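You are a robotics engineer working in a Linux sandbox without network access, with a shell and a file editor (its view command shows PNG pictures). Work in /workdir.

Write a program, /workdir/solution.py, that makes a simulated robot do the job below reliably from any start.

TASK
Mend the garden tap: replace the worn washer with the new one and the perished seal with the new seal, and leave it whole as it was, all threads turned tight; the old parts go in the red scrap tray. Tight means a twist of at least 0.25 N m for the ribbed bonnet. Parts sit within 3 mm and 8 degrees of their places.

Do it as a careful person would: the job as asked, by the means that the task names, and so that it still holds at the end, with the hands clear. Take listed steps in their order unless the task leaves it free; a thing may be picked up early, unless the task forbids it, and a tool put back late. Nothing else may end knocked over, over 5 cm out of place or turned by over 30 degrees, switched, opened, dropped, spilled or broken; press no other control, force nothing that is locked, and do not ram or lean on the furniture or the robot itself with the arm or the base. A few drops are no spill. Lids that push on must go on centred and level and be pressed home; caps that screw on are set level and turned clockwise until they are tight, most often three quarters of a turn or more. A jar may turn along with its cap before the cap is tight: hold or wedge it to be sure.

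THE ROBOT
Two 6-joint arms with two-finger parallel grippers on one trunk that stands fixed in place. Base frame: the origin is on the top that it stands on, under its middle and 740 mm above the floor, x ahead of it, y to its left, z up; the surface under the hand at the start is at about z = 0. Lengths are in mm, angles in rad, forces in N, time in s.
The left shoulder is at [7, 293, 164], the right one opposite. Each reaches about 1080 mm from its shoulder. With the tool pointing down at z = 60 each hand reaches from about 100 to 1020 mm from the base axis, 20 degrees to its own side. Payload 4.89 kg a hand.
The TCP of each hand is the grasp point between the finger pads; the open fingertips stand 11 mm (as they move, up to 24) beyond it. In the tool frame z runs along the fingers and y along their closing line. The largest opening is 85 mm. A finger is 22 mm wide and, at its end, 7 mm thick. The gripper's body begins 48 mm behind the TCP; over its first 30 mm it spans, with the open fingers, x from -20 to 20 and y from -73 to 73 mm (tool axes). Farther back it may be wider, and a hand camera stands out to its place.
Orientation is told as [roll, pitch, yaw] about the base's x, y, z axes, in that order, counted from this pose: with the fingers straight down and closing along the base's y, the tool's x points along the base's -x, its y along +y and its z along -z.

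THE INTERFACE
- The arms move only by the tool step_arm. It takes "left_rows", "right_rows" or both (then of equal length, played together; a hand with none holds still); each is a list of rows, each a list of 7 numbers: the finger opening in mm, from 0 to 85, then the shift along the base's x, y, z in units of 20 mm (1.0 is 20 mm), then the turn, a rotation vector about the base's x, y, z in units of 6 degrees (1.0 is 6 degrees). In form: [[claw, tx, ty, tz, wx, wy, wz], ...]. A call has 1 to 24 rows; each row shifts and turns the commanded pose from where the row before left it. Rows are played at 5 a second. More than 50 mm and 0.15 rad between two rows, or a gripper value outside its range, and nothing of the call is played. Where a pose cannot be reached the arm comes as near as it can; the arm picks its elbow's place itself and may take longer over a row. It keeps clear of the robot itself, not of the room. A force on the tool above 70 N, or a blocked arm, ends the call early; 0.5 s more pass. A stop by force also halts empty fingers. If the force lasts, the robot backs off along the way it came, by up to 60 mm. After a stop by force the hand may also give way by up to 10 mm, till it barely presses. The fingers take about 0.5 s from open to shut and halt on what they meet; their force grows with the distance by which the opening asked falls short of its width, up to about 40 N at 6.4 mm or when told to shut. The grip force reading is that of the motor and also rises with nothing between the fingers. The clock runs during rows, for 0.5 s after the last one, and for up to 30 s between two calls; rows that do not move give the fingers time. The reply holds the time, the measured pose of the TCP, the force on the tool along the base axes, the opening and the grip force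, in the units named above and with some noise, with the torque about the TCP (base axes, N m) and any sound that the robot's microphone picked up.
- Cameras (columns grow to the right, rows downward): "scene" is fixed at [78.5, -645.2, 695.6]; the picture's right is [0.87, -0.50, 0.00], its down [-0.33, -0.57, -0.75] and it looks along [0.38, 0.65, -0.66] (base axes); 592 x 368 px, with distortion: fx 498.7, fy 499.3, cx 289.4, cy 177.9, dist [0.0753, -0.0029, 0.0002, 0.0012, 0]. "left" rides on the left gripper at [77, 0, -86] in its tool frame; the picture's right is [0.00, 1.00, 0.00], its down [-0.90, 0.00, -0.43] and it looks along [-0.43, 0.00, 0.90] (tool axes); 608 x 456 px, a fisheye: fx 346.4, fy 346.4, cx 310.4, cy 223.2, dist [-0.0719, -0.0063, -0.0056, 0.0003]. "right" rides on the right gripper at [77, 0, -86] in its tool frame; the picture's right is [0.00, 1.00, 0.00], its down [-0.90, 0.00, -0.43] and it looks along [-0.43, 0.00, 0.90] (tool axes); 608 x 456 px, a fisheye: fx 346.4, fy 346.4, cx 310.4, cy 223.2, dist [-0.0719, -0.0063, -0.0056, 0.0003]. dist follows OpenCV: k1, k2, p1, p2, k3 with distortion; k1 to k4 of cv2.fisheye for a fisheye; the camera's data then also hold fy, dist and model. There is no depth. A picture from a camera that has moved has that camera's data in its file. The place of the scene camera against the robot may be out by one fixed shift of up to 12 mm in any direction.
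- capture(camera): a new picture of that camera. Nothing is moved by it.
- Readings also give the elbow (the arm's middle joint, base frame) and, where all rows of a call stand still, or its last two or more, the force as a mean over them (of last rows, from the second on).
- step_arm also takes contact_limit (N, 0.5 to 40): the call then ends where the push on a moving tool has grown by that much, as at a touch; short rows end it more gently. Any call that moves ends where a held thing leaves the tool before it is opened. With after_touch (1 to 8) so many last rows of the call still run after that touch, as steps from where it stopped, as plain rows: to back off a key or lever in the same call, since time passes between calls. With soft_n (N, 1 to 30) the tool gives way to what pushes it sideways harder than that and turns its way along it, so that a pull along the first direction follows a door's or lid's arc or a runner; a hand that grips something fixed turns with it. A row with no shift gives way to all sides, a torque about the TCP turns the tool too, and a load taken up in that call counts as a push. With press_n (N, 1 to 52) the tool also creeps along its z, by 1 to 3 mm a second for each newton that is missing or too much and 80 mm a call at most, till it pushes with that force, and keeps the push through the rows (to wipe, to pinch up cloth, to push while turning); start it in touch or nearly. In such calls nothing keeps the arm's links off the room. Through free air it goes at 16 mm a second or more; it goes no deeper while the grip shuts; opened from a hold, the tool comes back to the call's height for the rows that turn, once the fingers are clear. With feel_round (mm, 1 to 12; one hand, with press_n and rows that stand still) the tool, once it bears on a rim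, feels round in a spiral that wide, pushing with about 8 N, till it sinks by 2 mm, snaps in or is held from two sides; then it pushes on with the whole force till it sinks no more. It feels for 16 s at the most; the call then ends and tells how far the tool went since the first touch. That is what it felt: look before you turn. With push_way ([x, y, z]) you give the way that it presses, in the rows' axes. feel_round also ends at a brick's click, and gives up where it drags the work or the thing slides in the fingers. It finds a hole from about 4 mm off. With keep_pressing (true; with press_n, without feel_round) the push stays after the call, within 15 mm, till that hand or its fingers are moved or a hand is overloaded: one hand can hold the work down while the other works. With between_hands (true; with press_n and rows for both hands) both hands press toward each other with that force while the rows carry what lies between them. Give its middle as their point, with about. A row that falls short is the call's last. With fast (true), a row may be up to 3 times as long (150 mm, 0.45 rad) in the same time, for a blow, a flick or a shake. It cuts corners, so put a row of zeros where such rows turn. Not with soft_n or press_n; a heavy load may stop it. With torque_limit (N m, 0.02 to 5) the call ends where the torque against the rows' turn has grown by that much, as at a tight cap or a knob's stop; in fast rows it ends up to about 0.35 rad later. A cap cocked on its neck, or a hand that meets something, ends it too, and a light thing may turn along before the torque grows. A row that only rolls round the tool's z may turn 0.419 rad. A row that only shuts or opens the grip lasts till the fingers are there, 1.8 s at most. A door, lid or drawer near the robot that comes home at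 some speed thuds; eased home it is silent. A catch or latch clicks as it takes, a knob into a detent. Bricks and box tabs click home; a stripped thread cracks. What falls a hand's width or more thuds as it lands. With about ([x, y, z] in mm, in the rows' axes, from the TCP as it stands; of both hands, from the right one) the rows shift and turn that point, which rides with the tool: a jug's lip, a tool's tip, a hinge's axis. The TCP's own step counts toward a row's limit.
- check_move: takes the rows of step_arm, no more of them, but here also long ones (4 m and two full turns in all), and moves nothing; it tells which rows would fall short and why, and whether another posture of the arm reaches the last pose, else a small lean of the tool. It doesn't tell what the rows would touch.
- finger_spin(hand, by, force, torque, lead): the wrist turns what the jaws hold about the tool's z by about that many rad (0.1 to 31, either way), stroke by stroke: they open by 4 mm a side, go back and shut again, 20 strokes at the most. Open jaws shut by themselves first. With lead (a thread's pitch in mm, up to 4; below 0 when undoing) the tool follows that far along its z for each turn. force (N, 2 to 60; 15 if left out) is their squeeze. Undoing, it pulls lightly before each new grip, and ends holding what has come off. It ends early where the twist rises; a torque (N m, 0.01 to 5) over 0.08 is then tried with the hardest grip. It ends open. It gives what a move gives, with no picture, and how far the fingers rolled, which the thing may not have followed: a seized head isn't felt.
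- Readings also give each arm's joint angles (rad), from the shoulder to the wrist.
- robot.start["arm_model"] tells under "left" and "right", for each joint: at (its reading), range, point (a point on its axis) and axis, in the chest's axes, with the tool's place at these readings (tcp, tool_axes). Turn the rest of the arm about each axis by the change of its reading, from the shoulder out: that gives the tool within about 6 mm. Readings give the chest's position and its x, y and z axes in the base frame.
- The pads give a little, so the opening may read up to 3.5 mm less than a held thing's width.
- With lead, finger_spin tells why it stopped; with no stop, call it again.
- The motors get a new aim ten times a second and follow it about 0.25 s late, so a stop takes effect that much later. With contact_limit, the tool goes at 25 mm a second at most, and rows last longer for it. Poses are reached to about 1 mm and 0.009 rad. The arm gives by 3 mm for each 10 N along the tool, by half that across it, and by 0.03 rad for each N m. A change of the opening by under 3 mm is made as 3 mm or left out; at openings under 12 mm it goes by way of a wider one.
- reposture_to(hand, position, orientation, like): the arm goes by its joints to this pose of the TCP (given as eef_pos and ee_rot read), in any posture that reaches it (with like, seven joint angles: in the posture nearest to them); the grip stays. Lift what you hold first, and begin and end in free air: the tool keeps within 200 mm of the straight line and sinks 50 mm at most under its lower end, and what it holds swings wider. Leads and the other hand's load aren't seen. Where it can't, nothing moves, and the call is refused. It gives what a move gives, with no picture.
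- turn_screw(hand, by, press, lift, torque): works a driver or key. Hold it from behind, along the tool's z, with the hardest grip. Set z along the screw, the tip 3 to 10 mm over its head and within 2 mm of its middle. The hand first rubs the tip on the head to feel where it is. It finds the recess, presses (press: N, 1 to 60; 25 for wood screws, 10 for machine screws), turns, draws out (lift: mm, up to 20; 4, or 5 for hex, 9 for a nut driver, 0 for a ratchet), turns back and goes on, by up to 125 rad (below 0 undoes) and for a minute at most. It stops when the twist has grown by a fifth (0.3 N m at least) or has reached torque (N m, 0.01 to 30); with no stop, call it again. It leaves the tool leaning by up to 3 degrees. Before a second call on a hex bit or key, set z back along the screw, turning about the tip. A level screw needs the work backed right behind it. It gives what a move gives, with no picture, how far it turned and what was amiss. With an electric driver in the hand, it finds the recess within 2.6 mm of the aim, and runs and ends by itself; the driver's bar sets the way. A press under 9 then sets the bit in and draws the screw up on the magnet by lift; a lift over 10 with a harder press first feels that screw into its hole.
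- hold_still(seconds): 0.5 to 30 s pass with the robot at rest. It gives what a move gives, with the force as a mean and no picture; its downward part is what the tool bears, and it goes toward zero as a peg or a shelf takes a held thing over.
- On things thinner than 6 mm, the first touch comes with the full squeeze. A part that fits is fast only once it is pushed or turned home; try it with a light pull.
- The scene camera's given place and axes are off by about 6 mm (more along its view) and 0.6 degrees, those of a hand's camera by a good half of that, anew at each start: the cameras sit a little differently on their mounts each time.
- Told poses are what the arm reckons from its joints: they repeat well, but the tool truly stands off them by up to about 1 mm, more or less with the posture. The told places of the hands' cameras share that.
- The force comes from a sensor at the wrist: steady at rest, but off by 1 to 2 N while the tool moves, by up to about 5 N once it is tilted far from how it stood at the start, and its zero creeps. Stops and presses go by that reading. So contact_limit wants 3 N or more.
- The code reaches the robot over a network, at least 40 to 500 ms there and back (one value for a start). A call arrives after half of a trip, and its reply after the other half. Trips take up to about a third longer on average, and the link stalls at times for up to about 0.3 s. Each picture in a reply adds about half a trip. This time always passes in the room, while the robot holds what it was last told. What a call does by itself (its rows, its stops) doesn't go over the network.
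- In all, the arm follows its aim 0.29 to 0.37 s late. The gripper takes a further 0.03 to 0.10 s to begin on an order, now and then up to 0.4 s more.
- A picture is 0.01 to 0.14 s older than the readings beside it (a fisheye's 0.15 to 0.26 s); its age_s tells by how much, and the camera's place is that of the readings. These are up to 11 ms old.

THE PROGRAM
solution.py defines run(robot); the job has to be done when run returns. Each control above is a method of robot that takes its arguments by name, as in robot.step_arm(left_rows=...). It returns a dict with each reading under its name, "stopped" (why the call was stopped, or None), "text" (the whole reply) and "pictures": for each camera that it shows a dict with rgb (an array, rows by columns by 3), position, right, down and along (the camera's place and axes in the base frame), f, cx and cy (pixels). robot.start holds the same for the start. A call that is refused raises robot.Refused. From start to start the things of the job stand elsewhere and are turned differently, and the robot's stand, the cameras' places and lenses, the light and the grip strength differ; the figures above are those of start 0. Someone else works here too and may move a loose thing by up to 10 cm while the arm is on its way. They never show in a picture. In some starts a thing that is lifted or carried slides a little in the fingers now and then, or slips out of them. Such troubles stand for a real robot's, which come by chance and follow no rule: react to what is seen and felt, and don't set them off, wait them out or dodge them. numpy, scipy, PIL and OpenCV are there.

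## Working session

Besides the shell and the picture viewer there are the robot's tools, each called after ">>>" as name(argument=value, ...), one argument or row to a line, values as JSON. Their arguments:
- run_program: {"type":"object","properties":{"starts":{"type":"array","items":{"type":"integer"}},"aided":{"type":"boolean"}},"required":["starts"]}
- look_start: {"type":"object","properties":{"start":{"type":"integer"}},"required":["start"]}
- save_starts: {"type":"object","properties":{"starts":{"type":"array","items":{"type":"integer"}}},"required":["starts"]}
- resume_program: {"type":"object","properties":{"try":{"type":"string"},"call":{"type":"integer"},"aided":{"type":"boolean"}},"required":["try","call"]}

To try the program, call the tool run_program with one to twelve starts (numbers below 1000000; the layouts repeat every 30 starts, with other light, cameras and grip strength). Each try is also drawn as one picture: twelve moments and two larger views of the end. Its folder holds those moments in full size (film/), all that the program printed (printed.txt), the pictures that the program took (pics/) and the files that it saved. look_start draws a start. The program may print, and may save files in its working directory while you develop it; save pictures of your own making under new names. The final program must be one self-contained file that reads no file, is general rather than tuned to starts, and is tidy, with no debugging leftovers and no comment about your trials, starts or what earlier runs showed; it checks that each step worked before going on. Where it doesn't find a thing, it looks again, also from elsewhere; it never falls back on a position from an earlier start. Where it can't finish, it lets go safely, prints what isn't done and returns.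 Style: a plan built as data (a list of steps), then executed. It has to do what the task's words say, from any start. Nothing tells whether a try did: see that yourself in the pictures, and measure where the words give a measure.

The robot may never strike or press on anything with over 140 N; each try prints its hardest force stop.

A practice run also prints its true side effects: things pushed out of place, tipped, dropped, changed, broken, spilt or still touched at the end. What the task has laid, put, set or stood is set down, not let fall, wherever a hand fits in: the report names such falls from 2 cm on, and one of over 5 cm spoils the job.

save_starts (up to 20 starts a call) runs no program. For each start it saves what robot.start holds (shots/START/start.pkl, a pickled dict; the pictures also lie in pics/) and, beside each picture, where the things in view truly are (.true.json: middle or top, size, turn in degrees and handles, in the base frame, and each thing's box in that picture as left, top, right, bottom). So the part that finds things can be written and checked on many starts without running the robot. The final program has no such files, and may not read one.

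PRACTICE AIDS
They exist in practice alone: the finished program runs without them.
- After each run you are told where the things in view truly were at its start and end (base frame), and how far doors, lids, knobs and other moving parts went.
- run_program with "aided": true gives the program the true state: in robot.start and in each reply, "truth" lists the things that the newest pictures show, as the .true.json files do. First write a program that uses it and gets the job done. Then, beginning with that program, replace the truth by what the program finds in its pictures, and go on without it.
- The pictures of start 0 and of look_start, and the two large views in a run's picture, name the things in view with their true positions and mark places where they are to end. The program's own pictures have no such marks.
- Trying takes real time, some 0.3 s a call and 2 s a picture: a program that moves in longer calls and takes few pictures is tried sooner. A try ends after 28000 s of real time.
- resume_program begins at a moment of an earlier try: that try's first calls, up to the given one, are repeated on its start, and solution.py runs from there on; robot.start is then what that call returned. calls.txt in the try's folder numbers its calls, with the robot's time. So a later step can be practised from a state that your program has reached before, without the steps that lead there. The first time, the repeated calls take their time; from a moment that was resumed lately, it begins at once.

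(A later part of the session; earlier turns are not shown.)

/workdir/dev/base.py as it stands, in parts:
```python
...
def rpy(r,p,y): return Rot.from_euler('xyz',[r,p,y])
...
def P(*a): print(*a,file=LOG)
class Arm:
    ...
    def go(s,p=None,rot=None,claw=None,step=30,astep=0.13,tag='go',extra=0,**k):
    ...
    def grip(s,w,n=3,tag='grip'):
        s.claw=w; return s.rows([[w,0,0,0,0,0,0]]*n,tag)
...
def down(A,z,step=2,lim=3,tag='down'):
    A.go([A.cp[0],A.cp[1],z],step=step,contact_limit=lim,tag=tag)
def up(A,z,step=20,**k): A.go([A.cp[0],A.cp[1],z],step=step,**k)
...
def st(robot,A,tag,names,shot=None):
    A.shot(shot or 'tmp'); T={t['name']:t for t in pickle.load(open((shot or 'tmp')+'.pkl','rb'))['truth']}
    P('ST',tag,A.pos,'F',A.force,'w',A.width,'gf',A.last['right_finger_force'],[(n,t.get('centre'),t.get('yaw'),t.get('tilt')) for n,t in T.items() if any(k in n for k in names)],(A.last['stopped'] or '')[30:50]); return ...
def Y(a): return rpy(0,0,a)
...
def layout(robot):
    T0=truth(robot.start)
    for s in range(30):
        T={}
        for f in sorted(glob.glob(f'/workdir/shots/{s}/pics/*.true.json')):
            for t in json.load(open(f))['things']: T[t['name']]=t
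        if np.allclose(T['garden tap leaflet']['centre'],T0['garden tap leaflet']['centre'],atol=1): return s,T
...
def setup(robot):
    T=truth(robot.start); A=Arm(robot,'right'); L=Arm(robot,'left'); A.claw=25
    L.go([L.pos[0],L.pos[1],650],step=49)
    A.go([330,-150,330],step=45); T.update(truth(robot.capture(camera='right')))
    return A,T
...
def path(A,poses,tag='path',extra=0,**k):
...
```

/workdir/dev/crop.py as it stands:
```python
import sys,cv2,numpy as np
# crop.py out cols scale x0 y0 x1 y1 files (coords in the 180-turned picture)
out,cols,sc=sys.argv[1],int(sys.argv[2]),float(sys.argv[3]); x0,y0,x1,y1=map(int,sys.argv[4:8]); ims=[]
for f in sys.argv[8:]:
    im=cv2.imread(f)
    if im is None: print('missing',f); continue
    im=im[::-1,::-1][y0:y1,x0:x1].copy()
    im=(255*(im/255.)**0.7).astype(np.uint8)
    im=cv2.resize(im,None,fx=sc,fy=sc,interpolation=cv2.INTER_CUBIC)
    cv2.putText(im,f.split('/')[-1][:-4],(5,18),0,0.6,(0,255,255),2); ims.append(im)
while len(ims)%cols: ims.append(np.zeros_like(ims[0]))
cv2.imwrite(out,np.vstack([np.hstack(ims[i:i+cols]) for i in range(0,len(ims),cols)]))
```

>>> resume_program(
  try="032_start0",
  call=220,
  aided=true,
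)

```text
start 0: the program ran to its end; ended at 479 s after 67 calls; force stops 0; side effects: none; picture: runs/033_start0/film.png
truly, at the start (base frame, mm): new washer middle [427.0, -39.0, 16.0], turned 81.0 degrees; new seal middle [307.0, -209.0, 21.0], turned -127.0 degrees; ribbed bonnet middle [268.0, -50.0, 110.0], turned -90.0 degrees; blue handwheel middle [268.0, -50.0, 152.0], turned -90.0 degrees; perished seal middle [268.0, -50.0, 90.0], turned -90.0 degrees; tap scrap top [288.0, 200.0, 4.0], turned -90.0 degrees; garden tap leaflet middle [560.0, -97.0, 133.0], turned -92.0 degrees; red scrap tray middle [288.0, 200.0, 11.0], turned -90.0 degrees; single bobbin block middle [307.0, -209.0, 11.0], turned -127.0 degrees
truly, at the end (base frame, mm): new washer middle [427.0, -39.0, 16.0], turned 81.0 degrees; new seal middle [308.0, -206.0, 21.0], turned -124.0 degrees; brass spindle middle [300.0, 110.0, 30.0], turned 0.0 degrees; ribbed bonnet middle [368.0, 129.0, 19.0], turned 138.0 degrees; blue handwheel middle [367.0, 60.0, 11.0], turned 0.0 degrees; worn washer middle [288.0, 224.0, 20.0], turned -30.0 degrees; perished seal middle [308.0, -189.0, 20.0], turned 88.0 degrees; tap scrap top [288.0, 200.0, 4.0], turned -90.0 degrees; single bobbin block middle [308.0, -204.0, 11.0], turned -126.0 degrees; garden tap leaflet middle [560.0, -97.0, 133.0], turned -92.0 degrees; red scrap tray middle [288.0, 200.0, 11.0], turned -90.0 degrees
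```

```bash
cd /workdir && cat runs/033_start0/log.txt | grep -v '^go\|^grip\|^down\|^path' | cut -c1-220 | tail -100
```

```text
ST nudged [268.1 -53.6 127.4] F [0.3 3.2 1.1] w 0.0 gf 30.1 [('perished seal', [268.0, -49.0, 98.0], -90.0, 25)] 
ST pressed [268.9 -49.8 115.5] F [-0.2 -1.8 -0.1] w 31.1 gf 0.6 [('perished seal', [268.0, -49.0, 98.0], -90.0, 28)]  the force on the to
ST tilted w0=36.4 [267.8 -39.6 118.5] F [-0.2 -0.9 -0.9] w 36.4 gf 17.5 [('perished seal', [267.0, -44.0, 107.0], -90.0, 50)] 
ST released [267.6 -39.6 116.3] F [-0.1 -0.4 -1.9] w 44.1 gf 0.1 [('perished seal', [268.0, -49.0, 98.0], -90.0, 27)] 
ST rim [267.6 -60.1 126.3] F [ 0.2 -0.2 -0.2] w 17.8 gf 0.0 [('perished seal', [268.0, -49.0, 98.0], -90.0, 27)]  the force on the to
ST wall [267.6 -60.1 126.4] F [-0.2 -0.8 -0.5] w 7.7 gf 39.4 [('perished seal', [267.0, -46.0, 102.0], -89.0, 18)] 
ST lifted [267.7 -59.9 150.1] F [ 0.4 -0.6 -1. ] w 7.7 gf 39.8 [('perished seal', [267.0, -46.0, 126.0], -89.0, 18)] 
ST tray [288.2 165.1  34.5] F [ 0.  -0.3 -0.8] w 7.7 gf 40.2 [('perished seal', [288.0, 180.0, 11.0], -90.0, 15)] : the force on the t
ST tray [288.1 164.8 200.3] F [-0.1 -0.3 -0.6] w 15.0 gf 0.0 [('perished seal', [288.0, 183.0, 177.0], -90.0, 12)] 
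ST at ring [ 307.5 -208.4   38.4] F [-0.5 -0.4 -1. ] w 46.5 gf 0.0 [('new seal', [307.0, -204.0, 21.0], -126.0, 0), ('single bobbin block', [307.0, -202.0, 11.0], -126.0, 0)] 
ST gripped [ 307.3 -208.4   38.2] F [-0.7 -0.4 -0.8] w 37.4 gf 18.5 [('new seal', [307.0, -204.0, 21.0], -126.0, 0), ('single bobbin block', [307.0, -202.0, 11.0], -126.0, 0)] 
ST tilted [ 307.9 -202.7   41. ] F [ 0.1 -0.7  1.1] w 37.1 gf 18.7 [('new seal', [308.0, -201.0, 23.0], -126.0, 7), ('single bobbin block', [307.0, -200.0, 11.0], -126.0, 0)] 
ST released [ 307.8 -202.4   40. ] F [-0.1 -0.8 -1.1] w 44.4 gf 0.1 [('new seal', [308.0, -201.0, 21.0], -126.0, 0), ('single bobbin block', [307.0, -200.0, 11.0], -126.0, 0)] 
ST boss [ 307.9 -219.6   46. ] F [ 0.  -0.1  0.2] w 17.5 gf 0.0 [('new seal', [308.0, -201.0, 21.0], -126.0, 0), ('single bobbin block', [307.0, -200.0, 11.0], -126.0, 0)]  the force on the to
ST wall [ 307.8 -219.6   46.5] F [-0.3  0.3  1.6] w 0.0 gf 30.1 [('new seal', [308.0, -206.0, 21.0], -124.0, 0), ('single bobbin block', [308.0, -204.0, 11.0], -126.0, 0)] 
ST lifted [ 308.  -219.9   57.2] F [ 0.  -0.9 -0.5] w 0.0 gf 32.5 [('new seal', [308.0, -206.0, 21.0], -124.0, 0), ('single bobbin block', [308.0, -204.0, 11.0], -126.0, 0)]  the held thing left
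```

```bash
cd /workdir && cat > dev/m9.py <<'EOF'
def run(robot):
    s,T=layout(robot)
    A,T=setup(robot); blk=np.array(T['new seal']['centre'][:2],float); S=['new seal','bobb']
    for k,(tilt,sh,dz) in enumerate([(11,3,0),(13,3.5,0),(9,3,1)][s%2:]):
        A.go([blk[0],blk[1],240],Y(1.57),claw=46,step=45); up(A,38,45); A.grip(33,3); st(robot,A,'gripped',S)
        ps=[]
        for t,q in [(0.3,0),(0.6,0),(1,0.2),(1,0.6),(1,1)]:
            t=np.radians(t*tilt); R=rpy(t,0,0); ps.append((np.array([blk[0],blk[1]-q*sh,21+16.5*np.sin(t)+dz])+R.apply([0,0,17]),R*Y(1.57)))
        path(A,ps,extra=1); st(robot,A,f'tilted {tilt} {sh} {dz}',S,f'b{k}1'); A.grip(44,2); T=st(robot,A,'released',S,f'b{k}2'); up(A,100)
        if T['new seal']['tilt']>4: break
        blk=np.array(T['new seal']['centre'][:2],float)
    else: return
    r=np.array(T['new seal']['centre'])
    A.go([r[0],r[1]+14,100],Y(0),claw=17); up(A,52,45); down(A,40,1); st(robot,A,'boss',S,'b3'); up(A,A.pos[2]+0.3); A.grip(0,3); st(robot,A,'wall',S,'b4'); up(A,80,5); T=st(robot,A,'lifted',S,'b5')
    if A.width<2: return
    S=['new seal']; A.go([blk[0],blk[1]-80,80]); yaw=0
    modes=['plain','phase15','roll','wait','soft','plain','phase15','roll','soft15','phase7']
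    modes=modes[s%3:]+modes[:s%3]
    for k,m in enumerate(['first']+modes):
        if k:
            t=T['new seal']; ph=np.radians((t['yaw']+(15 if '15' in m else 7 if '7' in m else 0)+15)%30-15); yaw=ph
            d=np.array([-np.sin(yaw),np.cos(yaw)]); q=np.array(t['centre'][:2])+14*d
            A.go([q[0],q[1],32],Y(yaw),claw=18); down(A,20,1); up(A,A.pos[2]+0.3); A.grip(4.5 if 'soft' in m else 0,3); up(A,45,10); P('ST   held',A.width,A.last['right_finger_force'])
        up(A,34); down(A,20,1); z=A.pos[2]
        A.grip(15,15 if m=='wait' else 2)
        if m=='roll':
            d=np.array([-np.sin(yaw),np.cos(yaw),0]); tip=A.cp-[0,0,24]; r0=A.cr; ps=[]
            for a in (0.1,0.2,0.3,0.3):
                R=Rot.from_rotvec(d*a); ps.append((tip+[0,0,11*np.sin(a)+0.5]+R.apply([0,0,24]),R*r0))
            path(A,ps)
        up(A,50,10); T=st(robot,A,m+f' z={z}',S)
        if T['new seal']['centre'][2]>6:
            P('ST   STUCK')
            for i in range(4):
                robot.hold_still(seconds=3); T=st(robot,A,'   waited',S)
                if T['new seal']['centre'][2]<6: break
            else:
                A.grip(40,1); A.grip(15,1); T=st(robot,A,'   flapped',S)
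                if T['new seal']['centre'][2]>6: return
EOF
cat dev/base.py dev/m9.py > solution.py
```

```text
(no output)
```

>>> run_program(
  starts=[0,1,4,12,14,27],
  aided=true,
)

```text
start 0: the program ran to its end; ended at 259 s after 144 calls; force stops 0; side effects: none; picture: runs/034_start0/film.png
truly, at the start (base frame, mm): new washer middle [427.0, -39.0, 16.0], turned 81.0 degrees; new seal middle [307.0, -209.0, 21.0], turned -127.0 degrees; ribbed bonnet middle [268.0, -50.0, 110.0], turned -90.0 degrees; blue handwheel middle [268.0, -50.0, 152.0], turned -90.0 degrees; perished seal middle [268.0, -50.0, 90.0], turned -90.0 degrees; tap scrap top [288.0, 200.0, 4.0], turned -90.0 degrees; garden tap leaflet middle [560.0, -97.0, 133.0], turned -92.0 degrees; red scrap tray middle [288.0, 200.0, 11.0], turned -90.0 degrees; single bobbin block middle [307.0, -209.0, 11.0], turned -127.0 degrees
truly, at the end (base frame, mm): new washer middle [427.0, -39.0, 16.0], turned 81.0 degrees; new seal middle [305.0, -322.0, 2.0], turned -119.0 degrees; ribbed bonnet middle [268.0, -50.0, 110.0], turned -90.0 degrees; blue handwheel middle [268.0, -50.0, 152.0], turned -90.0 degrees; perished seal middle [268.0, -50.0, 90.0], turned -90.0 degrees; tap scrap top [288.0, 200.0, 4.0], turned -90.0 degrees; single bobbin block middle [306.0, -208.0, 11.0], turned -126.0 degrees; garden tap leaflet middle [560.0, -97.0, 133.0], turned -92.0 degrees; steel parts dish middle [648.0, -570.0, 21.0], turned -90.0 degrees

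start 1: the program ran to its end; ended at 213 s after 129 calls; force stops 0; side effects: none; picture: runs/034_start1/film.png
truly, at the start (base frame, mm): new washer middle [309.0, -267.0, 16.0], turned 117.0 degrees; new seal middle [431.0, -147.0, 21.0], turned -117.0 degrees; brass spindle middle [268.0, -100.0, 125.0], turned -90.0 degrees; ribbed bonnet middle [268.0, -100.0, 110.0], turned -90.0 degrees; blue handwheel middle [268.0, -100.0, 152.0], turned -90.0 degrees; perished seal middle [268.0, -100.0, 90.0], turned -90.0 degrees; tap scrap top [288.0, 150.0, 4.0], turned -90.0 degrees; garden tap leaflet middle [636.0, -38.0, 133.0], turned -95.0 degrees; steel parts dish middle [648.0, -620.0, 21.0], turned -90.0 degrees; single bobbin block middle [431.0, -147.0, 11.0], turned -117.0 degrees
truly, at the end (base frame, mm): new washer middle [309.0, -267.0, 16.0], turned 117.0 degrees; new seal middle [425.0, -251.0, 2.0], turned -119.0 degrees; ribbed bonnet middle [268.0, -100.0, 110.0], turned -90.0 degrees; blue handwheel middle [268.0, -100.0, 152.0], turned -90.0 degrees; perished seal middle [268.0, -100.0, 90.0], turned -90.0 degrees; tap scrap top [288.0, 150.0, 4.0], turned -90.0 degrees; single bobbin block middle [431.0, -147.0, 11.0], turned -117.0 degrees; garden tap leaflet middle [636.0, -38.0, 133.0], turned -95.0 degrees; red scrap tray middle [288.0, 150.0, 11.0], turned -90.0 degrees; steel parts dish middle [648.0, -620.0, 21.0], turned -90.0 degrees

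start 4: the program ran to its end; ended at 216 s after 149 calls; force stops 0; side effects: none; picture: runs/034_start4/film.png
truly, at the start (base frame, mm): new washer middle [242.0, -179.0, 16.0], turned -129.0 degrees; new seal middle [355.0, -220.0, 21.0], turned -68.0 degrees; ribbed bonnet middle [268.0, -50.0, 110.0], turned -90.0 degrees; blue handwheel middle [268.0, -50.0, 152.0], turned -90.0 degrees; perished seal middle [268.0, -50.0, 90.0], turned -90.0 degrees; tap scrap top [288.0, 200.0, 4.0], turned -90.0 degrees; garden tap leaflet middle [596.0, 81.0, 133.0], turned -82.0 degrees; single bobbin block middle [355.0, -220.0, 11.0], turned -68.0 degrees
truly, at the end (base frame, mm): new washer middle [242.0, -179.0, 16.0], turned -129.0 degrees; new seal middle [356.0, -335.0, 2.0], turned -53.0 degrees; ribbed bonnet middle [268.0, -50.0, 110.0], turned -90.0 degrees; blue handwheel middle [268.0, -50.0, 152.0], turned -90.0 degrees; perished seal middle [268.0, -50.0, 90.0], turned -90.0 degrees; tap scrap top [288.0, 200.0, 4.0], turned -90.0 degrees; single bobbin block middle [355.0, -221.0, 11.0], turned -67.0 degrees; steel parts dish middle [648.0, -570.0, 21.0], turned -90.0 degrees

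start 12: the program ran to its end; ended at 235 s after 152 calls; force stops 0; side effects: none; picture: runs/034_start12/film.png
truly, at the start (base frame, mm): new washer middle [359.0, -17.0, 16.0], turned -109.0 degrees; new seal middle [387.0, -167.0, 21.0], turned -63.0 degrees; brass spindle middle [268.0, 0.0, 125.0], turned -90.0 degrees; ribbed bonnet middle [268.0, 0.0, 110.0], turned -90.0 degrees; blue handwheel middle [268.0, 0.0, 152.0], turned -90.0 degrees; perished seal middle [268.0, 0.0, 90.0], turned -90.0 degrees; tap scrap top [288.0, 250.0, 4.0], turned -90.0 degrees; lid middle [678.0, 480.0, 153.0], turned -90.0 degrees; penetrating oil can middle [678.0, 480.0, 81.0], turned -90.0 degrees; garden tap leaflet middle [598.0, 31.0, 133.0], turned -94.0 degrees; single bobbin block middle [387.0, -167.0, 11.0], turned -63.0 degrees
truly, at the end (base frame, mm): new washer middle [359.0, -17.0, 16.0], turned -109.0 degrees; new seal middle [391.0, -270.0, 2.0], turned -62.0 degrees; brass spindle middle [268.0, 0.0, 125.0], turned -90.0 degrees; ribbed bonnet middle [268.0, 0.0, 110.0], turned -90.0 degrees; blue handwheel middle [268.0, 0.0, 152.0], turned -90.0 degrees; perished seal middle [268.0, 0.0, 90.0], turned -90.0 degrees; tap scrap top [288.0, 250.0, 4.0], turned -90.0 degrees; single bobbin block middle [388.0, -166.0, 11.0], turned -63.0 degrees; garden tap leaflet middle [598.0, 31.0, 133.0], turned -94.0 degrees; steel parts dish middle [648.0, -520.0, 21.0], turned -90.0 degrees

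start 14: the program ran to its end; ended at 231 s after 151 calls; force stops 0; side effects: none; picture: runs/034_start14/film.png
truly, at the start (base frame, mm): new washer middle [472.0, -76.0, 16.0], turned 128.0 degrees; new seal middle [305.0, -138.0, 21.0], turned -90.0 degrees; ribbed bonnet middle [268.0, 0.0, 110.0], turned -90.0 degrees; blue handwheel middle [268.0, 0.0, 152.0], turned -90.0 degrees; perished seal middle [268.0, 0.0, 90.0], turned -90.0 degrees; tap scrap top [288.0, 250.0, 4.0], turned -90.0 degrees; garden tap leaflet middle [611.0, -72.0, 133.0], turned -87.0 degrees; lid middle [678.0, 480.0, 153.0], turned -90.0 degrees; penetrating oil can middle [678.0, 480.0, 81.0], turned -90.0 degrees; single bobbin block middle [305.0, -138.0, 11.0], turned -90.0 degrees
truly, at the end (base frame, mm): new washer middle [472.0, -76.0, 16.0], turned 128.0 degrees; new seal middle [307.0, -253.0, 2.0], turned -93.0 degrees; ribbed bonnet middle [268.0, 0.0, 110.0], turned -90.0 degrees; blue handwheel middle [268.0, 0.0, 152.0], turned -90.0 degrees; perished seal middle [268.0, 0.0, 90.0], turned -90.0 degrees; tap scrap top [288.0, 250.0, 4.0], turned -90.0 degrees; single bobbin block middle [305.0, -140.0, 11.0], turned -90.0 degrees; garden tap leaflet middle [611.0, -72.0, 133.0], turned -87.0 degrees; steel parts dish middle [648.0, -520.0, 21.0], turned -90.0 degrees

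start 27: the program ran to its end; ended at 283 s after 149 calls; force stops 0; side effects: none; picture: runs/034_start27/film.png
truly, at the start (base frame, mm): new washer middle [356.0, -76.0, 16.0], turned -112.0 degrees; new seal middle [309.0, -214.0, 21.0], turned -123.0 degrees; ribbed bonnet middle [268.0, -50.0, 110.0], turned -90.0 degrees; blue handwheel middle [268.0, -50.0, 152.0], turned -90.0 degrees; perished seal middle [268.0, -50.0, 90.0], turned -90.0 degrees; tap scrap top [288.0, 200.0, 4.0], turned -90.0 degrees; garden tap leaflet middle [574.0, 0.0, 133.0], turned -85.0 degrees; single bobbin block middle [309.0, -214.0, 11.0], turned -123.0 degrees
truly, at the end (base frame, mm): new washer middle [356.0, -76.0, 16.0], turned -112.0 degrees; new seal middle [307.0, -313.0, 2.0], turned -126.0 degrees; ribbed bonnet middle [268.0, -50.0, 110.0], turned -90.0 degrees; blue handwheel middle [268.0, -50.0, 152.0], turned -90.0 degrees; tap scrap top [288.0, 200.0, 4.0], turned -90.0 degrees; single bobbin block middle [309.0, -214.0, 11.0], turned -122.0 degrees; garden tap leaflet middle [574.0, 0.0, 133.0], turned -85.0 degrees; steel parts dish middle [648.0, -570.0, 21.0], turned -90.0 degrees
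```

```bash
cd /workdir && for d in runs/034_*; do echo $d; cat $d/log.txt | grep '^ST' | sed 's/single bobbin block/blk/; s/new seal/ring/; s/ the force on the to//; s/F \[[^]]*\]//' | cut -c1-170 ; done
```

```text
runs/034_start0
ST gripped [ 306.5 -208.4   38.2]  w 37.4 gf 19.2 [('ring', [306.0, -209.0, 21.0], -127.0, 0), ('blk', [307.0, -209.0, 11.0], -127.0, 0)] 
ST tilted 11 3 0 [ 306.3 -215.1   41.4]  w 36.8 gf 18.1 [('ring', [306.0, -211.0, 22.0], -121.0, 5), ('blk', [307.0, -209.0, 11.0], -127.0, 0)] 
ST released [ 306.3 -215.    41.4]  w 44.1 gf 0.2 [('ring', [306.0, -211.0, 22.0], -121.0, 3), ('blk', [307.0, -209.0, 11.0], -127.0, 0)] 
ST gripped [ 305.2 -210.6   38.5]  w 36.8 gf 15.3 [('ring', [305.0, -210.0, 21.0], -121.0, 2), ('blk', [305.0, -209.0, 11.0], -126.0, 0)] 
ST tilted 13 3.5 0 [ 306.1 -218.2   41.7]  w 36.0 gf 12.1 [('ring', [306.0, -214.0, 23.0], -121.0, 7), ('blk', [306.0, -209.0, 11.0], -126.0, 0)] 
ST released [ 306.1 -218.2   41.6]  w 44.1 gf 0.0 [('ring', [306.0, -214.0, 22.0], -120.0, 9), ('blk', [306.0, -209.0, 11.0], -126.0, 0)] 
ST boss [ 305.7 -200.    45.7]  w 17.1 gf 0.1 [('ring', [306.0, -214.0, 22.0], -120.0, 9), ('blk', [306.0, -209.0, 11.0], -126.0, 0)] 
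ST wall [ 305.6 -200.    45.8]  w 7.7 gf 39.2 [('ring', [306.0, -215.0, 22.0], -120.0, 8), ('blk', [306.0, -208.0, 11.0], -126.0, 0)] 
ST lifted [ 305.8 -199.5   80.7]  w 7.7 gf 39.4 [('ring', [306.0, -214.0, 57.0], -120.0, 8), ('blk', [306.0, -208.0, 11.0], -126.0, 0)] 
ST first z=26.3 [ 306.3 -291.2   50.7]  w 15.0 gf 0.1 [('ring', [307.0, -305.0, 2.0], -122.0, 0)] 
ST   held 7.3 39.5
ST plain z=24.5 [ 307.1 -291.4   50.2]  w 15.0 gf 0.1 [('ring', [306.0, -310.0, 28.0], -122.0, 0)] 
ST   STUCK
ST    waited [ 307.1 -291.4   50.2]  w 15.0 gf 0.1 [('ring', [306.0, -310.0, 28.0], -122.0, 0)] 
ST    waited [ 307.1 -291.4   50.2]  w 15.0 gf 0.1 [('ring', [306.0, -308.0, 2.0], -122.0, 0)] 
ST   held 8.4 39.7
ST phase15 z=24.5 [ 302.9 -294.    50.3]  w 15.0 gf 0.0 [('ring', [306.0, -308.0, 2.0], -121.0, 0)] 
ST   held 7.3 39.9
ST roll z=24.3 [ 313.1 -294.5   50. ]  w 15.0 gf 0.0 [('ring', [306.0, -313.0, 2.0], -121.0, 0)] 
ST   held 7.3 40.0
ST wait z=24.3 [ 306.3 -298.6   50.2]  w 15.0 gf 0.1 [('ring', [306.0, -317.0, 2.0], -121.0, 0)] 
ST   held 7.3 33.8
ST soft z=24.5 [ 306.6 -303.4   49.5]  w 15.0 gf 0.0 [('ring', [306.0, -322.0, 27.0], -121.0, 0)] 
ST   STUCK
ST    waited [ 306.6 -303.4   49.5]  w 15.0 gf 0.0 [('ring', [306.0, -319.0, 2.0], -123.0, 0)] 
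ST   held 7.3 39.9
ST plain z=24.4 [ 306.3 -304.9   50.1]  w 15.0 gf 0.1 [('ring', [306.0, -320.0, 2.0], -122.0, 0)] 
ST   held 8.4 39.9
ST phase15 z=24.5 [ 302.9 -306.6   50. ]  w 15.0 gf 0.1 [('ring', [306.0, -320.0, 2.0], -121.0, 0)] 
ST   held 7.3 40.0
ST roll z=24.5 [ 313.2 -306.    49.8]  w 15.0 gf 0.1 [('ring', [305.0, -321.0, 2.0], -120.0, 0)] 
ST   held 8.4 31.1
ST soft15 z=24.4 [ 309.1 -307.2   49.8]  w 15.7 gf 0.1 [('ring', [305.0, -321.0, 2.0], -120.0, 0)] 
ST   held 8.0 39.8
ST phase7 z=24.4 [ 303.3 -307.2   49.9]  w 14.7 gf 0.0 [('ring', [305.0, -322.0, 2.0], -119.0, 0)] 
runs/034_start1
ST gripped [ 431.7 -147.7   38.5]  w 37.1 gf 13.0 [('ring', [431.0, -147.0, 21.0], -117.0, 0), ('blk', [431.0, -147.0, 11.0], -117.0, 0)] 
ST tilted 13 3.5 0 [ 431.9 -154.8   41.6]  w 36.0 gf 9.6 [('ring', [431.0, -151.0, 23.0], -120.0, 8), ('blk', [431.0, -147.0, 11.0], -117.0, 0)]  the held thing left
ST released [ 431.9 -154.9   41.6]  w 43.5 gf 0.0 [('ring', [431.0, -151.0, 22.0], -119.0, 8), ('blk', [431.0, -147.0, 11.0], -117.0, 0)] 
ST boss [ 430.6 -136.8   46. ]  w 16.8 gf 0.1 [('ring', [431.0, -151.0, 22.0], -120.0, 9), ('blk', [431.0, -147.0, 11.0], -117.0, 0)] : the force on the t
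ST wall [ 430.6 -136.8   46. ]  w 7.2 gf 38.9 [('ring', [430.0, -152.0, 22.0], -121.0, 7), ('blk', [431.0, -147.0, 11.0], -117.0, 0)] 
ST lifted [ 430.5 -136.8   80.1]  w 7.2 gf 38.7 [('ring', [430.0, -152.0, 56.0], -121.0, 7), ('blk', [431.0, -147.0, 11.0], -117.0, 0)] 
ST first z=27.3 [ 430.8 -226.8   50.1]  w 15.2 gf 0.1 [('ring', [431.0, -241.0, 2.0], -117.0, 0)] 
ST   held 8.3 39.0
ST phase15 z=24.7 [ 433.5 -228.    49.7]  w 15.2 gf 0.0 [('ring', [430.0, -242.0, 2.0], -119.0, 0)] 
ST   held 7.2 38.4
ST roll z=24.6 [ 436.7 -227.6   50.4]  w 15.2 gf 0.0 [('ring', [430.0, -246.0, 2.0], -119.0, 0)] 
ST   held 7.2 38.4
ST wait z=24.8 [ 429.5 -232.3   49.9]  w 15.2 gf 0.1 [('ring', [430.0, -247.0, 2.0], -117.0, 0)] 
ST   held 7.7 9.9
ST soft z=24.6 [ 428.7 -233.3   50. ]  w 15.2 gf 0.1 [('ring', [429.0, -248.0, 2.0], -119.0, 0)] 
ST   held 7.2 38.7
ST plain z=24.5 [ 429.1 -233.6   50. ]  w 15.2 gf 0.1 [('ring', [429.0, -249.0, 2.0], -118.0, 0)] 
ST   held 8.3 38.9
ST phase15 z=24.5 [ 431.4 -235.5   49.9]  w 15.2 gf 0.0 [('ring', [428.0, -250.0, 2.0], -120.0, 0)] 
ST   held 7.2 38.8
ST roll z=24.6 [ 435.2 -235.5   50. ]  w 15.2 gf 0.1 [('ring', [427.0, -250.0, 2.0], -119.0, 0)] 
ST   held 8.3 12.9
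ST soft15 z=24.5 [ 430.7 -236.9   50.5]  w 14.7 gf 0.1 [('ring', [426.0, -251.0, 2.0], -121.0, 0)] 
ST   held 8.0 38.9
ST phase7 z=24.6 [ 425.1 -236.8   49.9]  w 14.7 gf 0.1 [('ring', [426.0, -251.0, 2.0], -121.0, 0)] 
ST   held 7.2 38.7
ST plain z=24.6 [ 425.7 -236.8   50. ]  w 15.2 gf 0.1 [('ring', [425.0, -251.0, 2.0], -119.0, 0)] 
runs/034_start12
ST gripped [ 387.1 -167.2   38.5]  w 37.2 gf 11.9 [('ring', [388.0, -167.0, 21.0], -63.0, 1), ('blk', [387.0, -167.0, 11.0], -63.0, 0)] 
ST tilted 11 3 0 [ 387.1 -173.5   41.5]  w 36.0 gf 8.4 [('ring', [388.0, -170.0, 23.0], -63.0, 7), ('blk', [388.0, -168.0, 11.0], -63.0, 0)] 
ST released [ 387.1 -173.4   41.5]  w 44.0 gf 0.1 [('ring', [388.0, -169.0, 22.0], -63.0, 3), ('blk', [388.0, -168.0, 11.0], -63.0, 0)] 
ST gripped [ 388.  -168.5   38.5]  w 36.7 gf 10.0 [('ring', [389.0, -169.0, 22.0], -61.0, 3), ('blk', [388.0, -168.0, 11.0], -63.0, 0)] 
ST tilted 13 3.5 0 [ 387.8 -176.2   41.9]  w 36.0 gf 8.1 [('ring', [388.0, -173.0, 22.0], -60.0, 9), ('blk', [388.0, -168.0, 11.0], -63.0, 0)] 
ST released [ 387.8 -176.1   41.9]  w 44.0 gf 0.2 [('ring', [388.0, -173.0, 21.0], -60.0, 12), ('blk', [388.0, -168.0, 11.0], -63.0, 0)] 
ST boss [ 388.  -159.3   45.3]  w 17.2 gf 0.2 [('ring', [388.0, -172.0, 21.0], -60.0, 11), ('blk', [388.0, -168.0, 11.0], -63.0, 0)] : the force on the t
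ST wall [ 388.  -159.3   45.3]  w 7.7 gf 31.1 [('ring', [388.0, -173.0, 21.0], -58.0, 20), ('blk', [388.0, -166.0, 11.0], -63.0, 0)] 
ST lifted [ 387.8 -159.3   80. ]  w 7.7 gf 30.9 [('ring', [388.0, -173.0, 56.0], -58.0, 20), ('blk', [388.0, -166.0, 11.0], -63.0, 0)] 
ST first z=32.0 [ 388.  -248.9   50. ]  w 15.6 gf 0.0 [('ring', [389.0, -267.0, 27.0], -59.0, 15)] 
ST   STUCK
ST    waited [ 388.  -248.9   50. ]  w 15.6 gf 0.0 [('ring', [389.0, -267.0, 27.0], -59.0, 16)] 
ST    waited [ 388.  -248.9   50. ]  w 15.6 gf 0.0 [('ring', [389.0, -267.0, 26.0], -59.0, 16)] 
ST    waited [ 388.  -248.9   50. ]  w 15.6 gf 0.0 [('ring', [388.0, -262.0, 2.0], -60.0, 0)] 
ST   held 7.1 30.2
ST plain z=23.7 [ 387.7 -248.2   50.5]  w 15.1 gf 0.0 [('ring', [389.0, -263.0, 2.0], -62.0, 0)] 
ST   held 8.3 31.2
ST phase15 z=23.8 [ 385.3 -249.4   49.5]  w 15.6 gf 0.1 [('ring', [389.0, -263.0, 2.0], -60.0, 0)] 
ST   held 7.1 31.3
ST roll z=23.8 [ 395.7 -249.2   50.4]  w 15.1 gf 0.0 [('ring', [389.0, -264.0, 2.0], -61.0, 0)] 
ST   held 7.1 31.1
ST wait z=23.8 [ 389.4 -250.4   49.8]  w 15.1 gf 0.1 [('ring', [389.0, -265.0, 2.0], -63.0, 0)] 
ST   held 7.1 6.6
ST soft z=23.7 [ 389.6 -250.7   49.8]  w 14.5 gf 0.0 [('ring', [389.0, -269.0, 28.0], -63.0, 0)] 
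ST   STUCK
ST    waited [ 389.6 -250.7   49.8]  w 14.5 gf 0.0 [('ring', [389.0, -269.0, 28.0], -63.0, 0)] 
ST    waited [ 389.6 -250.7   49.8]  w 14.5 gf 0.0 [('ring', [389.0, -269.0, 28.0], -63.0, 0)] 
ST    waited [ 389.6 -250.7   49.8]  w 14.5 gf 0.0 [('ring', [389.0, -269.0, 28.0], -63.0, 1)] 
ST    waited [ 389.6 -250.7   49.8]  w 14.5 gf 0.0 [('ring', [389.0, -267.0, 2.0], -63.0, 0)] 
ST   held 7.1 31.0
ST plain z=23.9 [ 389.6 -252.7   49.4]  w 15.1 gf 0.1 [('ring', [389.0, -267.0, 2.0], -65.0, 0)] 
ST   held 8.3 30.9
ST phase15 z=23.9 [ 386.3 -253.1   49.9]  w 15.6 gf 0.0 [('ring', [389.0, -267.0, 2.0], -65.0, 0)] 
ST   held 7.1 31.1
ST roll z=23.9 [ 397.3 -254.6   50.2]  w 15.1 gf 0.1 [('ring', [390.0, -268.0, 2.0], -67.0, 0)] 
ST   held 8.3 24.4
ST soft15 z=24.2 [ 387.6 -254.4   49.5]  w 14.5 gf 0.2 [('ring', [390.0, -269.0, 2.0], -63.0, 0)] 
ST   held 8.0 30.5
ST phase7 z=23.9 [ 388.9 -255.1   50.1]  w 14.8 gf 0.0 [('ring', [391.0, -270.0, 2.0], -62.0, 0)] 
runs/034_start14
ST gripped [ 304.5 -138.9   38.8]  w 36.9 gf 15.6 [('ring', [305.0, -138.0, 21.0], -90.0, 1), ('blk', [305.0, -138.0, 11.0], -90.0, 0)] 
ST tilted 11 3 0 [ 305.1 -144.9   41.6]  w 36.5 gf 14.0 [('ring', [305.0, -140.0, 23.0], -90.0, 7), ('blk', [305.0, -137.0, 11.0], -90.0, 0)] 
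ST released [ 305.1 -144.9   41.5]  w 44.1 gf 0.0 [('ring', [305.0, -140.0, 22.0], -90.0, 5), ('blk', [305.0, -137.0, 11.0], -90.0, 0)] 
ST boss [ 305.1 -126.7   45.7]  w 17.3 gf 0.1 [('ring', [305.0, -140.0, 22.0], -90.0, 5), ('blk', [305.0, -137.0, 11.0], -90.0, 0)] : the force on the t
ST wall [ 305.1 -126.6   46.1]  w 7.2 gf 42.0 [('ring', [305.0, -141.0, 22.0], -90.0, 5), ('blk', [305.0, -140.0, 11.0], -90.0, 0)] 
ST lifted [ 304.7 -126.9   80.4]  w 7.2 gf 41.7 [('ring', [305.0, -141.0, 56.0], -90.0, 5), ('blk', [305.0, -140.0, 11.0], -90.0, 0)] 
ST first z=27.0 [ 305.1 -217.7   50.3]  w 15.2 gf 0.0 [('ring', [305.0, -236.0, 26.0], -90.0, 4)] 
ST   STUCK
ST    waited [ 305.1 -217.7   50.3]  w 15.2 gf 0.0 [('ring', [305.0, -236.0, 26.0], -90.0, 5)] 
ST    waited [ 305.1 -217.7   50.3]  w 15.2 gf 0.0 [('ring', [306.0, -234.0, 2.0], -88.0, 0)] 
ST   held 7.2 41.6
ST roll z=24.3 [ 312.6 -220.1   50.4]  w 15.2 gf 0.0 [('ring', [307.0, -238.0, 2.0], -88.0, 0)] 
ST   held 7.2 42.0
ST wait z=24.5 [ 306.2 -224.    49.6]  w 15.2 gf 0.1 [('ring', [307.0, -243.0, 27.0], -88.0, 0)] 
ST   STUCK
ST    waited [ 306.2 -224.    49.6]  w 15.2 gf 0.1 [('ring', [307.0, -243.0, 27.0], -88.0, 0)] 
ST    waited [ 306.2 -224.    49.6]  w 15.2 gf 0.1 [('ring', [307.0, -242.0, 2.0], -88.0, 0)] 
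ST   held 7.2 35.3
ST soft z=24.3 [ 305.8 -227.4   50.5]  w 15.2 gf 0.1 [('ring', [307.0, -246.0, 28.0], -88.0, 0)] 
ST   STUCK
ST    waited [ 305.8 -227.4   50.5]  w 15.2 gf 0.1 [('ring', [307.0, -246.0, 28.0], -88.0, 0)] 
ST    waited [ 305.8 -227.4   50.5]  w 15.2 gf 0.1 [('ring', [307.0, -246.0, 28.0], -88.0, 0)] 
ST    waited [ 305.8 -227.4   50.5]  w 15.2 gf 0.1 [('ring', [307.0, -244.0, 2.0], -88.0, 0)] 
ST   held 7.2 41.9
ST plain z=24.3 [ 306.6 -230.6   50.1]  w 15.2 gf 0.1 [('ring', [307.0, -245.0, 2.0], -89.0, 0)] 
ST   held 8.4 41.2
ST phase15 z=24.3 [ 310.1 -231.    50.3]  w 15.2 gf 0.0 [('ring', [307.0, -245.0, 2.0], -90.0, 0)] 
ST   held 7.2 41.6
ST roll z=24.3 [ 314.  -231.3   50.2]  w 15.2 gf 0.1 [('ring', [307.0, -249.0, 2.0], -91.0, 0)] 
ST   held 8.4 32.6
ST soft15 z=24.5 [ 303.2 -235.7   50. ]  w 15.2 gf 0.1 [('ring', [308.0, -249.0, 2.0], -89.0, 0)] 
ST   held 8.0 42.4
ST phase7 z=24.3 [ 305.5 -235.5   50.3]  w 15.2 gf 0.2 [('ring', [308.0, -250.0, 2.0], -91.0, 0)] 
ST   held 7.2 41.2
ST plain z=24.6 [ 307.7 -235.9   50. ]  w 15.2 gf 0.0 [('ring', [307.0, -255.0, 27.0], -91.0, 0)] 
ST   STUCK
ST    waited [ 307.7 -235.9   50. ]  w 15.2 gf 0.0 [('ring', [307.0, -255.0, 27.0], -91.0, 0)] 
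ST    waited [ 307.7 -235.9   50. ]  w 15.2 gf 0.0 [('ring', [307.0, -255.0, 27.0], -91.0, 0)] 
ST    waited [ 307.7 -235.9   50. ]  w 15.2 gf 0.0 [('ring', [307.0, -255.0, 27.0], -91.0, 0)] 
ST    waited [ 307.7 -235.9   50. ]  w 15.2 gf 0.0 [('ring', [307.0, -253.0, 2.0], -91.0, 0)] 
ST   held 8.4 42.0
ST phase15 z=24.5 [ 303.3 -239.3   49.7]  w 15.2 gf 0.1 [('ring', [307.0, -253.0, 2.0], -93.0, 0)] 
runs/034_start27
ST gripped [ 309.3 -213.5   38.8]  w 36.8 gf 17.2 [('ring', [309.0, -214.0, 21.0], -122.0, 1), ('blk', [309.0, -214.0, 11.0], -123.0, 0)] 
ST tilted 13 3.5 0 [ 309.3 -220.9   41.7]  w 36.8 gf 17.9 [('ring', [309.0, -217.0, 22.0], -120.0, 3), ('blk', [309.0, -216.0, 11.0], -123.0, 0)] 
ST released [ 309.3 -220.9   41.6]  w 44.0 gf 0.1 [('ring', [309.0, -217.0, 21.0], -120.0, 0), ('blk', [309.0, -216.0, 11.0], -123.0, 0)] 
ST gripped [ 309.1 -217.    38.7]  w 36.8 gf 16.4 [('ring', [309.0, -217.0, 21.0], -120.0, 1), ('blk', [309.0, -216.0, 11.0], -123.0, 0)] 
ST tilted 9 3 1 [ 309.4 -222.2   43.4]  w 26.0 gf 7.4 [('ring', [309.0, -221.0, 22.0], -120.0, 11), ('blk', [309.0, -215.0, 11.0], -122.0, 0)]  the held thing left
ST released [ 309.1 -222.4   41.6]  w 44.0 gf 0.0 [('ring', [309.0, -221.0, 21.0], -121.0, 19), ('blk', [309.0, -215.0, 11.0], -122.0, 0)] 
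ST boss [ 308.8 -206.3   45.9]  w 16.8 gf 0.1 [('ring', [309.0, -222.0, 21.0], -120.0, 16), ('blk', [309.0, -215.0, 11.0], -122.0, 0)] 
ST wall [ 308.8 -206.3   46. ]  w 7.6 gf 34.7 [('ring', [308.0, -221.0, 21.0], -120.0, 14), ('blk', [309.0, -214.0, 11.0], -122.0, 0)] 
ST lifted [ 309.1 -206.6   79.4]  w 7.6 gf 34.8 [('ring', [309.0, -221.0, 55.0], -120.0, 14), ('blk', [309.0, -214.0, 11.0], -122.0, 0)] 
ST first z=30.4 [ 309.  -297.1   50.1]  w 14.4 gf 0.1 [('ring', [309.0, -315.0, 26.0], -120.0, 13)] 
ST   STUCK
ST    waited [ 309.  -297.1   50.1]  w 14.4 gf 0.1 [('ring', [309.0, -315.0, 26.0], -120.0, 13)] 
ST    waited [ 309.  -297.1   50.1]  w 14.4 gf 0.1 [('ring', [309.0, -315.0, 26.0], -120.0, 13)] 
ST    waited [ 309.  -297.1   50.1]  w 14.4 gf 0.1 [('ring', [309.0, -315.0, 26.0], -120.0, 13)] 
ST    waited [ 309.  -297.1   50.1]  w 14.4 gf 0.1 [('ring', [309.0, -315.0, 26.0], -120.0, 13)] 
ST    flapped [ 308.9 -297.1   50. ]  w 15.6 gf 0.0 [('ring', [310.0, -307.0, 2.0], -119.0, 0)] 
ST   held 7.2 34.8
ST plain z=24.5 [ 309.8 -293.5   49.8]  w 15.2 gf 0.0 [('ring', [310.0, -308.0, 2.0], -120.0, 0)] 
ST   held 8.4 34.4
ST phase15 z=24.5 [ 312.8 -294.    50.2]  w 15.2 gf 0.0 [('ring', [310.0, -308.0, 2.0], -122.0, 0)] 
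ST   held 7.2 34.8
ST roll z=24.4 [ 316.8 -294.    49.5]  w 15.2 gf 0.1 [('ring', [309.0, -309.0, 2.0], -123.0, 0)] 
ST   held 7.6 34.9
ST wait z=24.5 [ 308.9 -294.8   49.7]  w 14.4 gf 0.0 [('ring', [309.0, -310.0, 2.0], -125.0, 0)] 
ST   held 7.2 29.8
ST soft z=24.4 [ 309.6 -295.9   49.6]  w 15.2 gf 0.0 [('ring', [309.0, -310.0, 2.0], -126.0, 0)] 
ST   held 7.2 35.0
ST plain z=24.2 [ 310.5 -296.3   50.6]  w 15.2 gf 0.0 [('ring', [309.0, -311.0, 2.0], -127.0, 0)] 
ST   held 8.4 35.1
ST phase15 z=24.4 [ 306.8 -297.4   49.9]  w 15.2 gf 0.0 [('ring', [308.0, -312.0, 2.0], -128.0, 0)] 
ST   held 7.2 35.2
ST roll z=24.6 [ 317.5 -298.7   50.1]  w 15.2 gf 0.1 [('ring', [308.0, -312.0, 2.0], -126.0, 0)] 
ST   held 8.4 26.9
ST soft15 z=24.5 [ 305.2 -297.9   50.3]  w 14.4 gf 0.2 [('ring', [307.0, -312.0, 2.0], -127.0, 0)] 
ST   held 8.0 34.9
ST phase7 z=24.4 [ 307.5 -298.2   50. ]  w 14.8 gf 0.1 [('ring', [307.0, -313.0, 2.0], -126.0, 0)] 
runs/034_start4
ST gripped [ 354.7 -220.3   38.2]  w 37.6 gf 22.5 [('ring', [355.0, -221.0, 21.0], -68.0, 0), ('blk', [355.0, -220.0, 11.0], -68.0, 0)] 
ST tilted 11 3 0 [ 355.1 -226.2   41.1]  w 37.6 gf 22.9 [('ring', [355.0, -223.0, 22.0], -66.0, 3), ('blk', [355.0, -221.0, 11.0], -68.0, 0)] 
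ST released [ 355.1 -226.2   41. ]  w 44.4 gf 0.0 [('ring', [355.0, -223.0, 22.0], -67.0, 3), ('blk', [356.0, -221.0, 11.0], -68.0, 0)] 
ST gripped [ 354.8 -223.2   38.4]  w 37.6 gf 22.8 [('ring', [355.0, -223.0, 22.0], -67.0, 3), ('blk', [355.0, -221.0, 11.0], -68.0, 0)] 
ST tilted 13 3.5 0 [ 354.5 -230.4   41.8]  w 37.2 gf 19.6 [('ring', [355.0, -226.0, 23.0], -66.0, 12), ('blk', [355.0, -221.0, 11.0], -67.0, 0)] 
ST released [ 354.5 -230.3   41.8]  w 43.6 gf 0.0 [('ring', [355.0, -227.0, 21.0], -64.0, 14), ('blk', [355.0, -221.0, 11.0], -67.0, 0)] 
ST boss [ 355.  -213.7   45.7]  w 16.8 gf 0.1 [('ring', [355.0, -227.0, 21.0], -64.0, 14), ('blk', [355.0, -221.0, 11.0], -67.0, 0)] : the force on the t
ST wall [ 355.  -213.7   45.9]  w 8.0 gf 38.6 [('ring', [355.0, -228.0, 22.0], -64.0, 13), ('blk', [355.0, -221.0, 11.0], -67.0, 0)] 
ST lifted [ 354.9 -213.7   80. ]  w 7.6 gf 39.1 [('ring', [355.0, -227.0, 54.0], -61.0, 21), ('blk', [355.0, -221.0, 11.0], -67.0, 0)] 
ST first z=34.3 [ 355.5 -303.1   50.3]  w 14.4 gf 0.1 [('ring', [353.0, -315.0, 2.0], -55.0, 0)] 
ST   held 8.4 38.7
ST phase15 z=24.4 [ 355.7 -301.4   50.2]  w 15.2 gf 0.1 [('ring', [353.0, -315.0, 2.0], -54.0, 0)] 
ST   held 7.2 38.5
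ST roll z=24.3 [ 358.  -301.1   50.5]  w 15.2 gf 0.2 [('ring', [353.0, -319.0, 2.0], -54.0, 0)] 
ST   held 7.2 38.7
ST wait z=24.9 [ 351.7 -305.6   50. ]  w 15.2 gf 0.1 [('ring', [354.0, -320.0, 2.0], -52.0, 0)] 
ST   held 7.2 33.3
ST soft z=24.2 [ 351.8 -306.5   50.2]  w 15.2 gf 0.0 [('ring', [354.0, -324.0, 28.0], -52.0, 0)] 
ST   STUCK
ST    waited [ 351.8 -306.5   50.2]  w 15.2 gf 0.0 [('ring', [355.0, -324.0, 28.0], -52.0, 0)] 
ST    waited [ 351.8 -306.5   50.2]  w 15.2 gf 0.0 [('ring', [354.0, -324.0, 28.0], -52.0, 0)] 
ST    waited [ 351.8 -306.5   50.2]  w 15.2 gf 0.0 [('ring', [354.0, -324.0, 28.0], -52.0, 1)] 
ST    waited [ 351.8 -306.5   50.2]  w 15.2 gf 0.0 [('ring', [354.0, -324.0, 28.0], -52.0, 1)] 
ST    flapped [ 351.8 -306.5   50. ]  w 15.2 gf 0.1 [('ring', [356.0, -334.0, 2.0], -52.0, 0)] 
ST   held 7.2 38.9
ST plain z=24.4 [ 353.6 -319.6   49.9]  w 15.2 gf 0.0 [('ring', [356.0, -334.0, 2.0], -53.0, 0)] 
ST   held 8.4 38.7
ST phase15 z=24.4 [ 357.7 -319.9   49.9]  w 15.2 gf 0.1 [('ring', [356.0, -333.0, 2.0], -53.0, 0)] 
ST   held 7.2 39.0
ST roll z=24.2 [ 361.  -317.8   50.8]  w 15.2 gf 0.0 [('ring', [356.0, -334.0, 2.0], -52.0, 0)] 
ST   held 8.4 29.8
ST soft15 z=24.4 [ 357.9 -319.7   49.8]  w 14.4 gf 0.1 [('ring', [356.0, -334.0, 2.0], -52.0, 0)] 
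ST   held 8.0 38.9
ST phase7 z=24.4 [ 359.2 -320.4   50.2]  w 14.8 gf 0.1 [('ring', [356.0, -334.0, 2.0], -51.0, 0)] 
ST   held 7.2 39.1
ST plain z=24.4 [ 353.9 -320.    49.9]  w 15.2 gf 0.1 [('ring', [356.0, -335.0, 2.0], -53.0, 0)] 
```

```bash
cd /workdir && grep -n -B3 'ST tray' runs/033_start0/log.txt | head -5 | cut -c1-150; awk '$1>245 && $1<262' runs/033_start0/calls.txt; python3 dev/crop.py v/a.png 4 2 220 60 400 260 runs/034_start0/b02.png runs/034_start0/b12.png runs/034_start0/b3.png runs/034_start0/b5.png runs/034_start27/b12.png runs/034_start27/b3.png runs/034_start27/b4.png runs/034_start27/b5.png
```

```text
33-go t 419.6 [288.2 165.  199.6] F [ 0.5 -0.4 -1.1] Tz 0.01 w 7.7 gf 39.8 
34-go t 421.4 [288.  164.8  55.2] F [-0.4 -0.2 -0.9] Tz 0.03 w 7.7 gf 39.2 
35-down t 425.6 [288.2 165.1  34.5] F [ 0.  -0.3 -0.8] Tz 0.02 w 7.7 gf 40.2 stopped in row 16 (right hand): the force on the tool change
36:ST tray [288.2 165.1  34.5] F [ 0.  -0.3 -0.8] w 7.7 gf 40.2 [('perished seal', [288.0, 180.0, 11.0], -90.0, 15)] : the force on the t
37-grip t 427.8 [288.2 165.2  34.5] F [-0.2 -0.2 -0.7] Tz 0.02 w 15.0 gf 0.1 
246 409.2 s capture
247 410.6 s step_arm
248 412.5 s step_arm
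249 412.9 s capture
250 415.1 s step_arm
251 415.5 s capture
252 417.3 s step_arm
253 419.6 s step_arm
254 421.4 s step_arm
255 425.6 s step_arm
256 425.9 s capture
257 427.8 s step_arm
258 429.7 s step_arm
259 430.1 s capture
260 433.1 s step_arm
261 434.8 s step_arm
```

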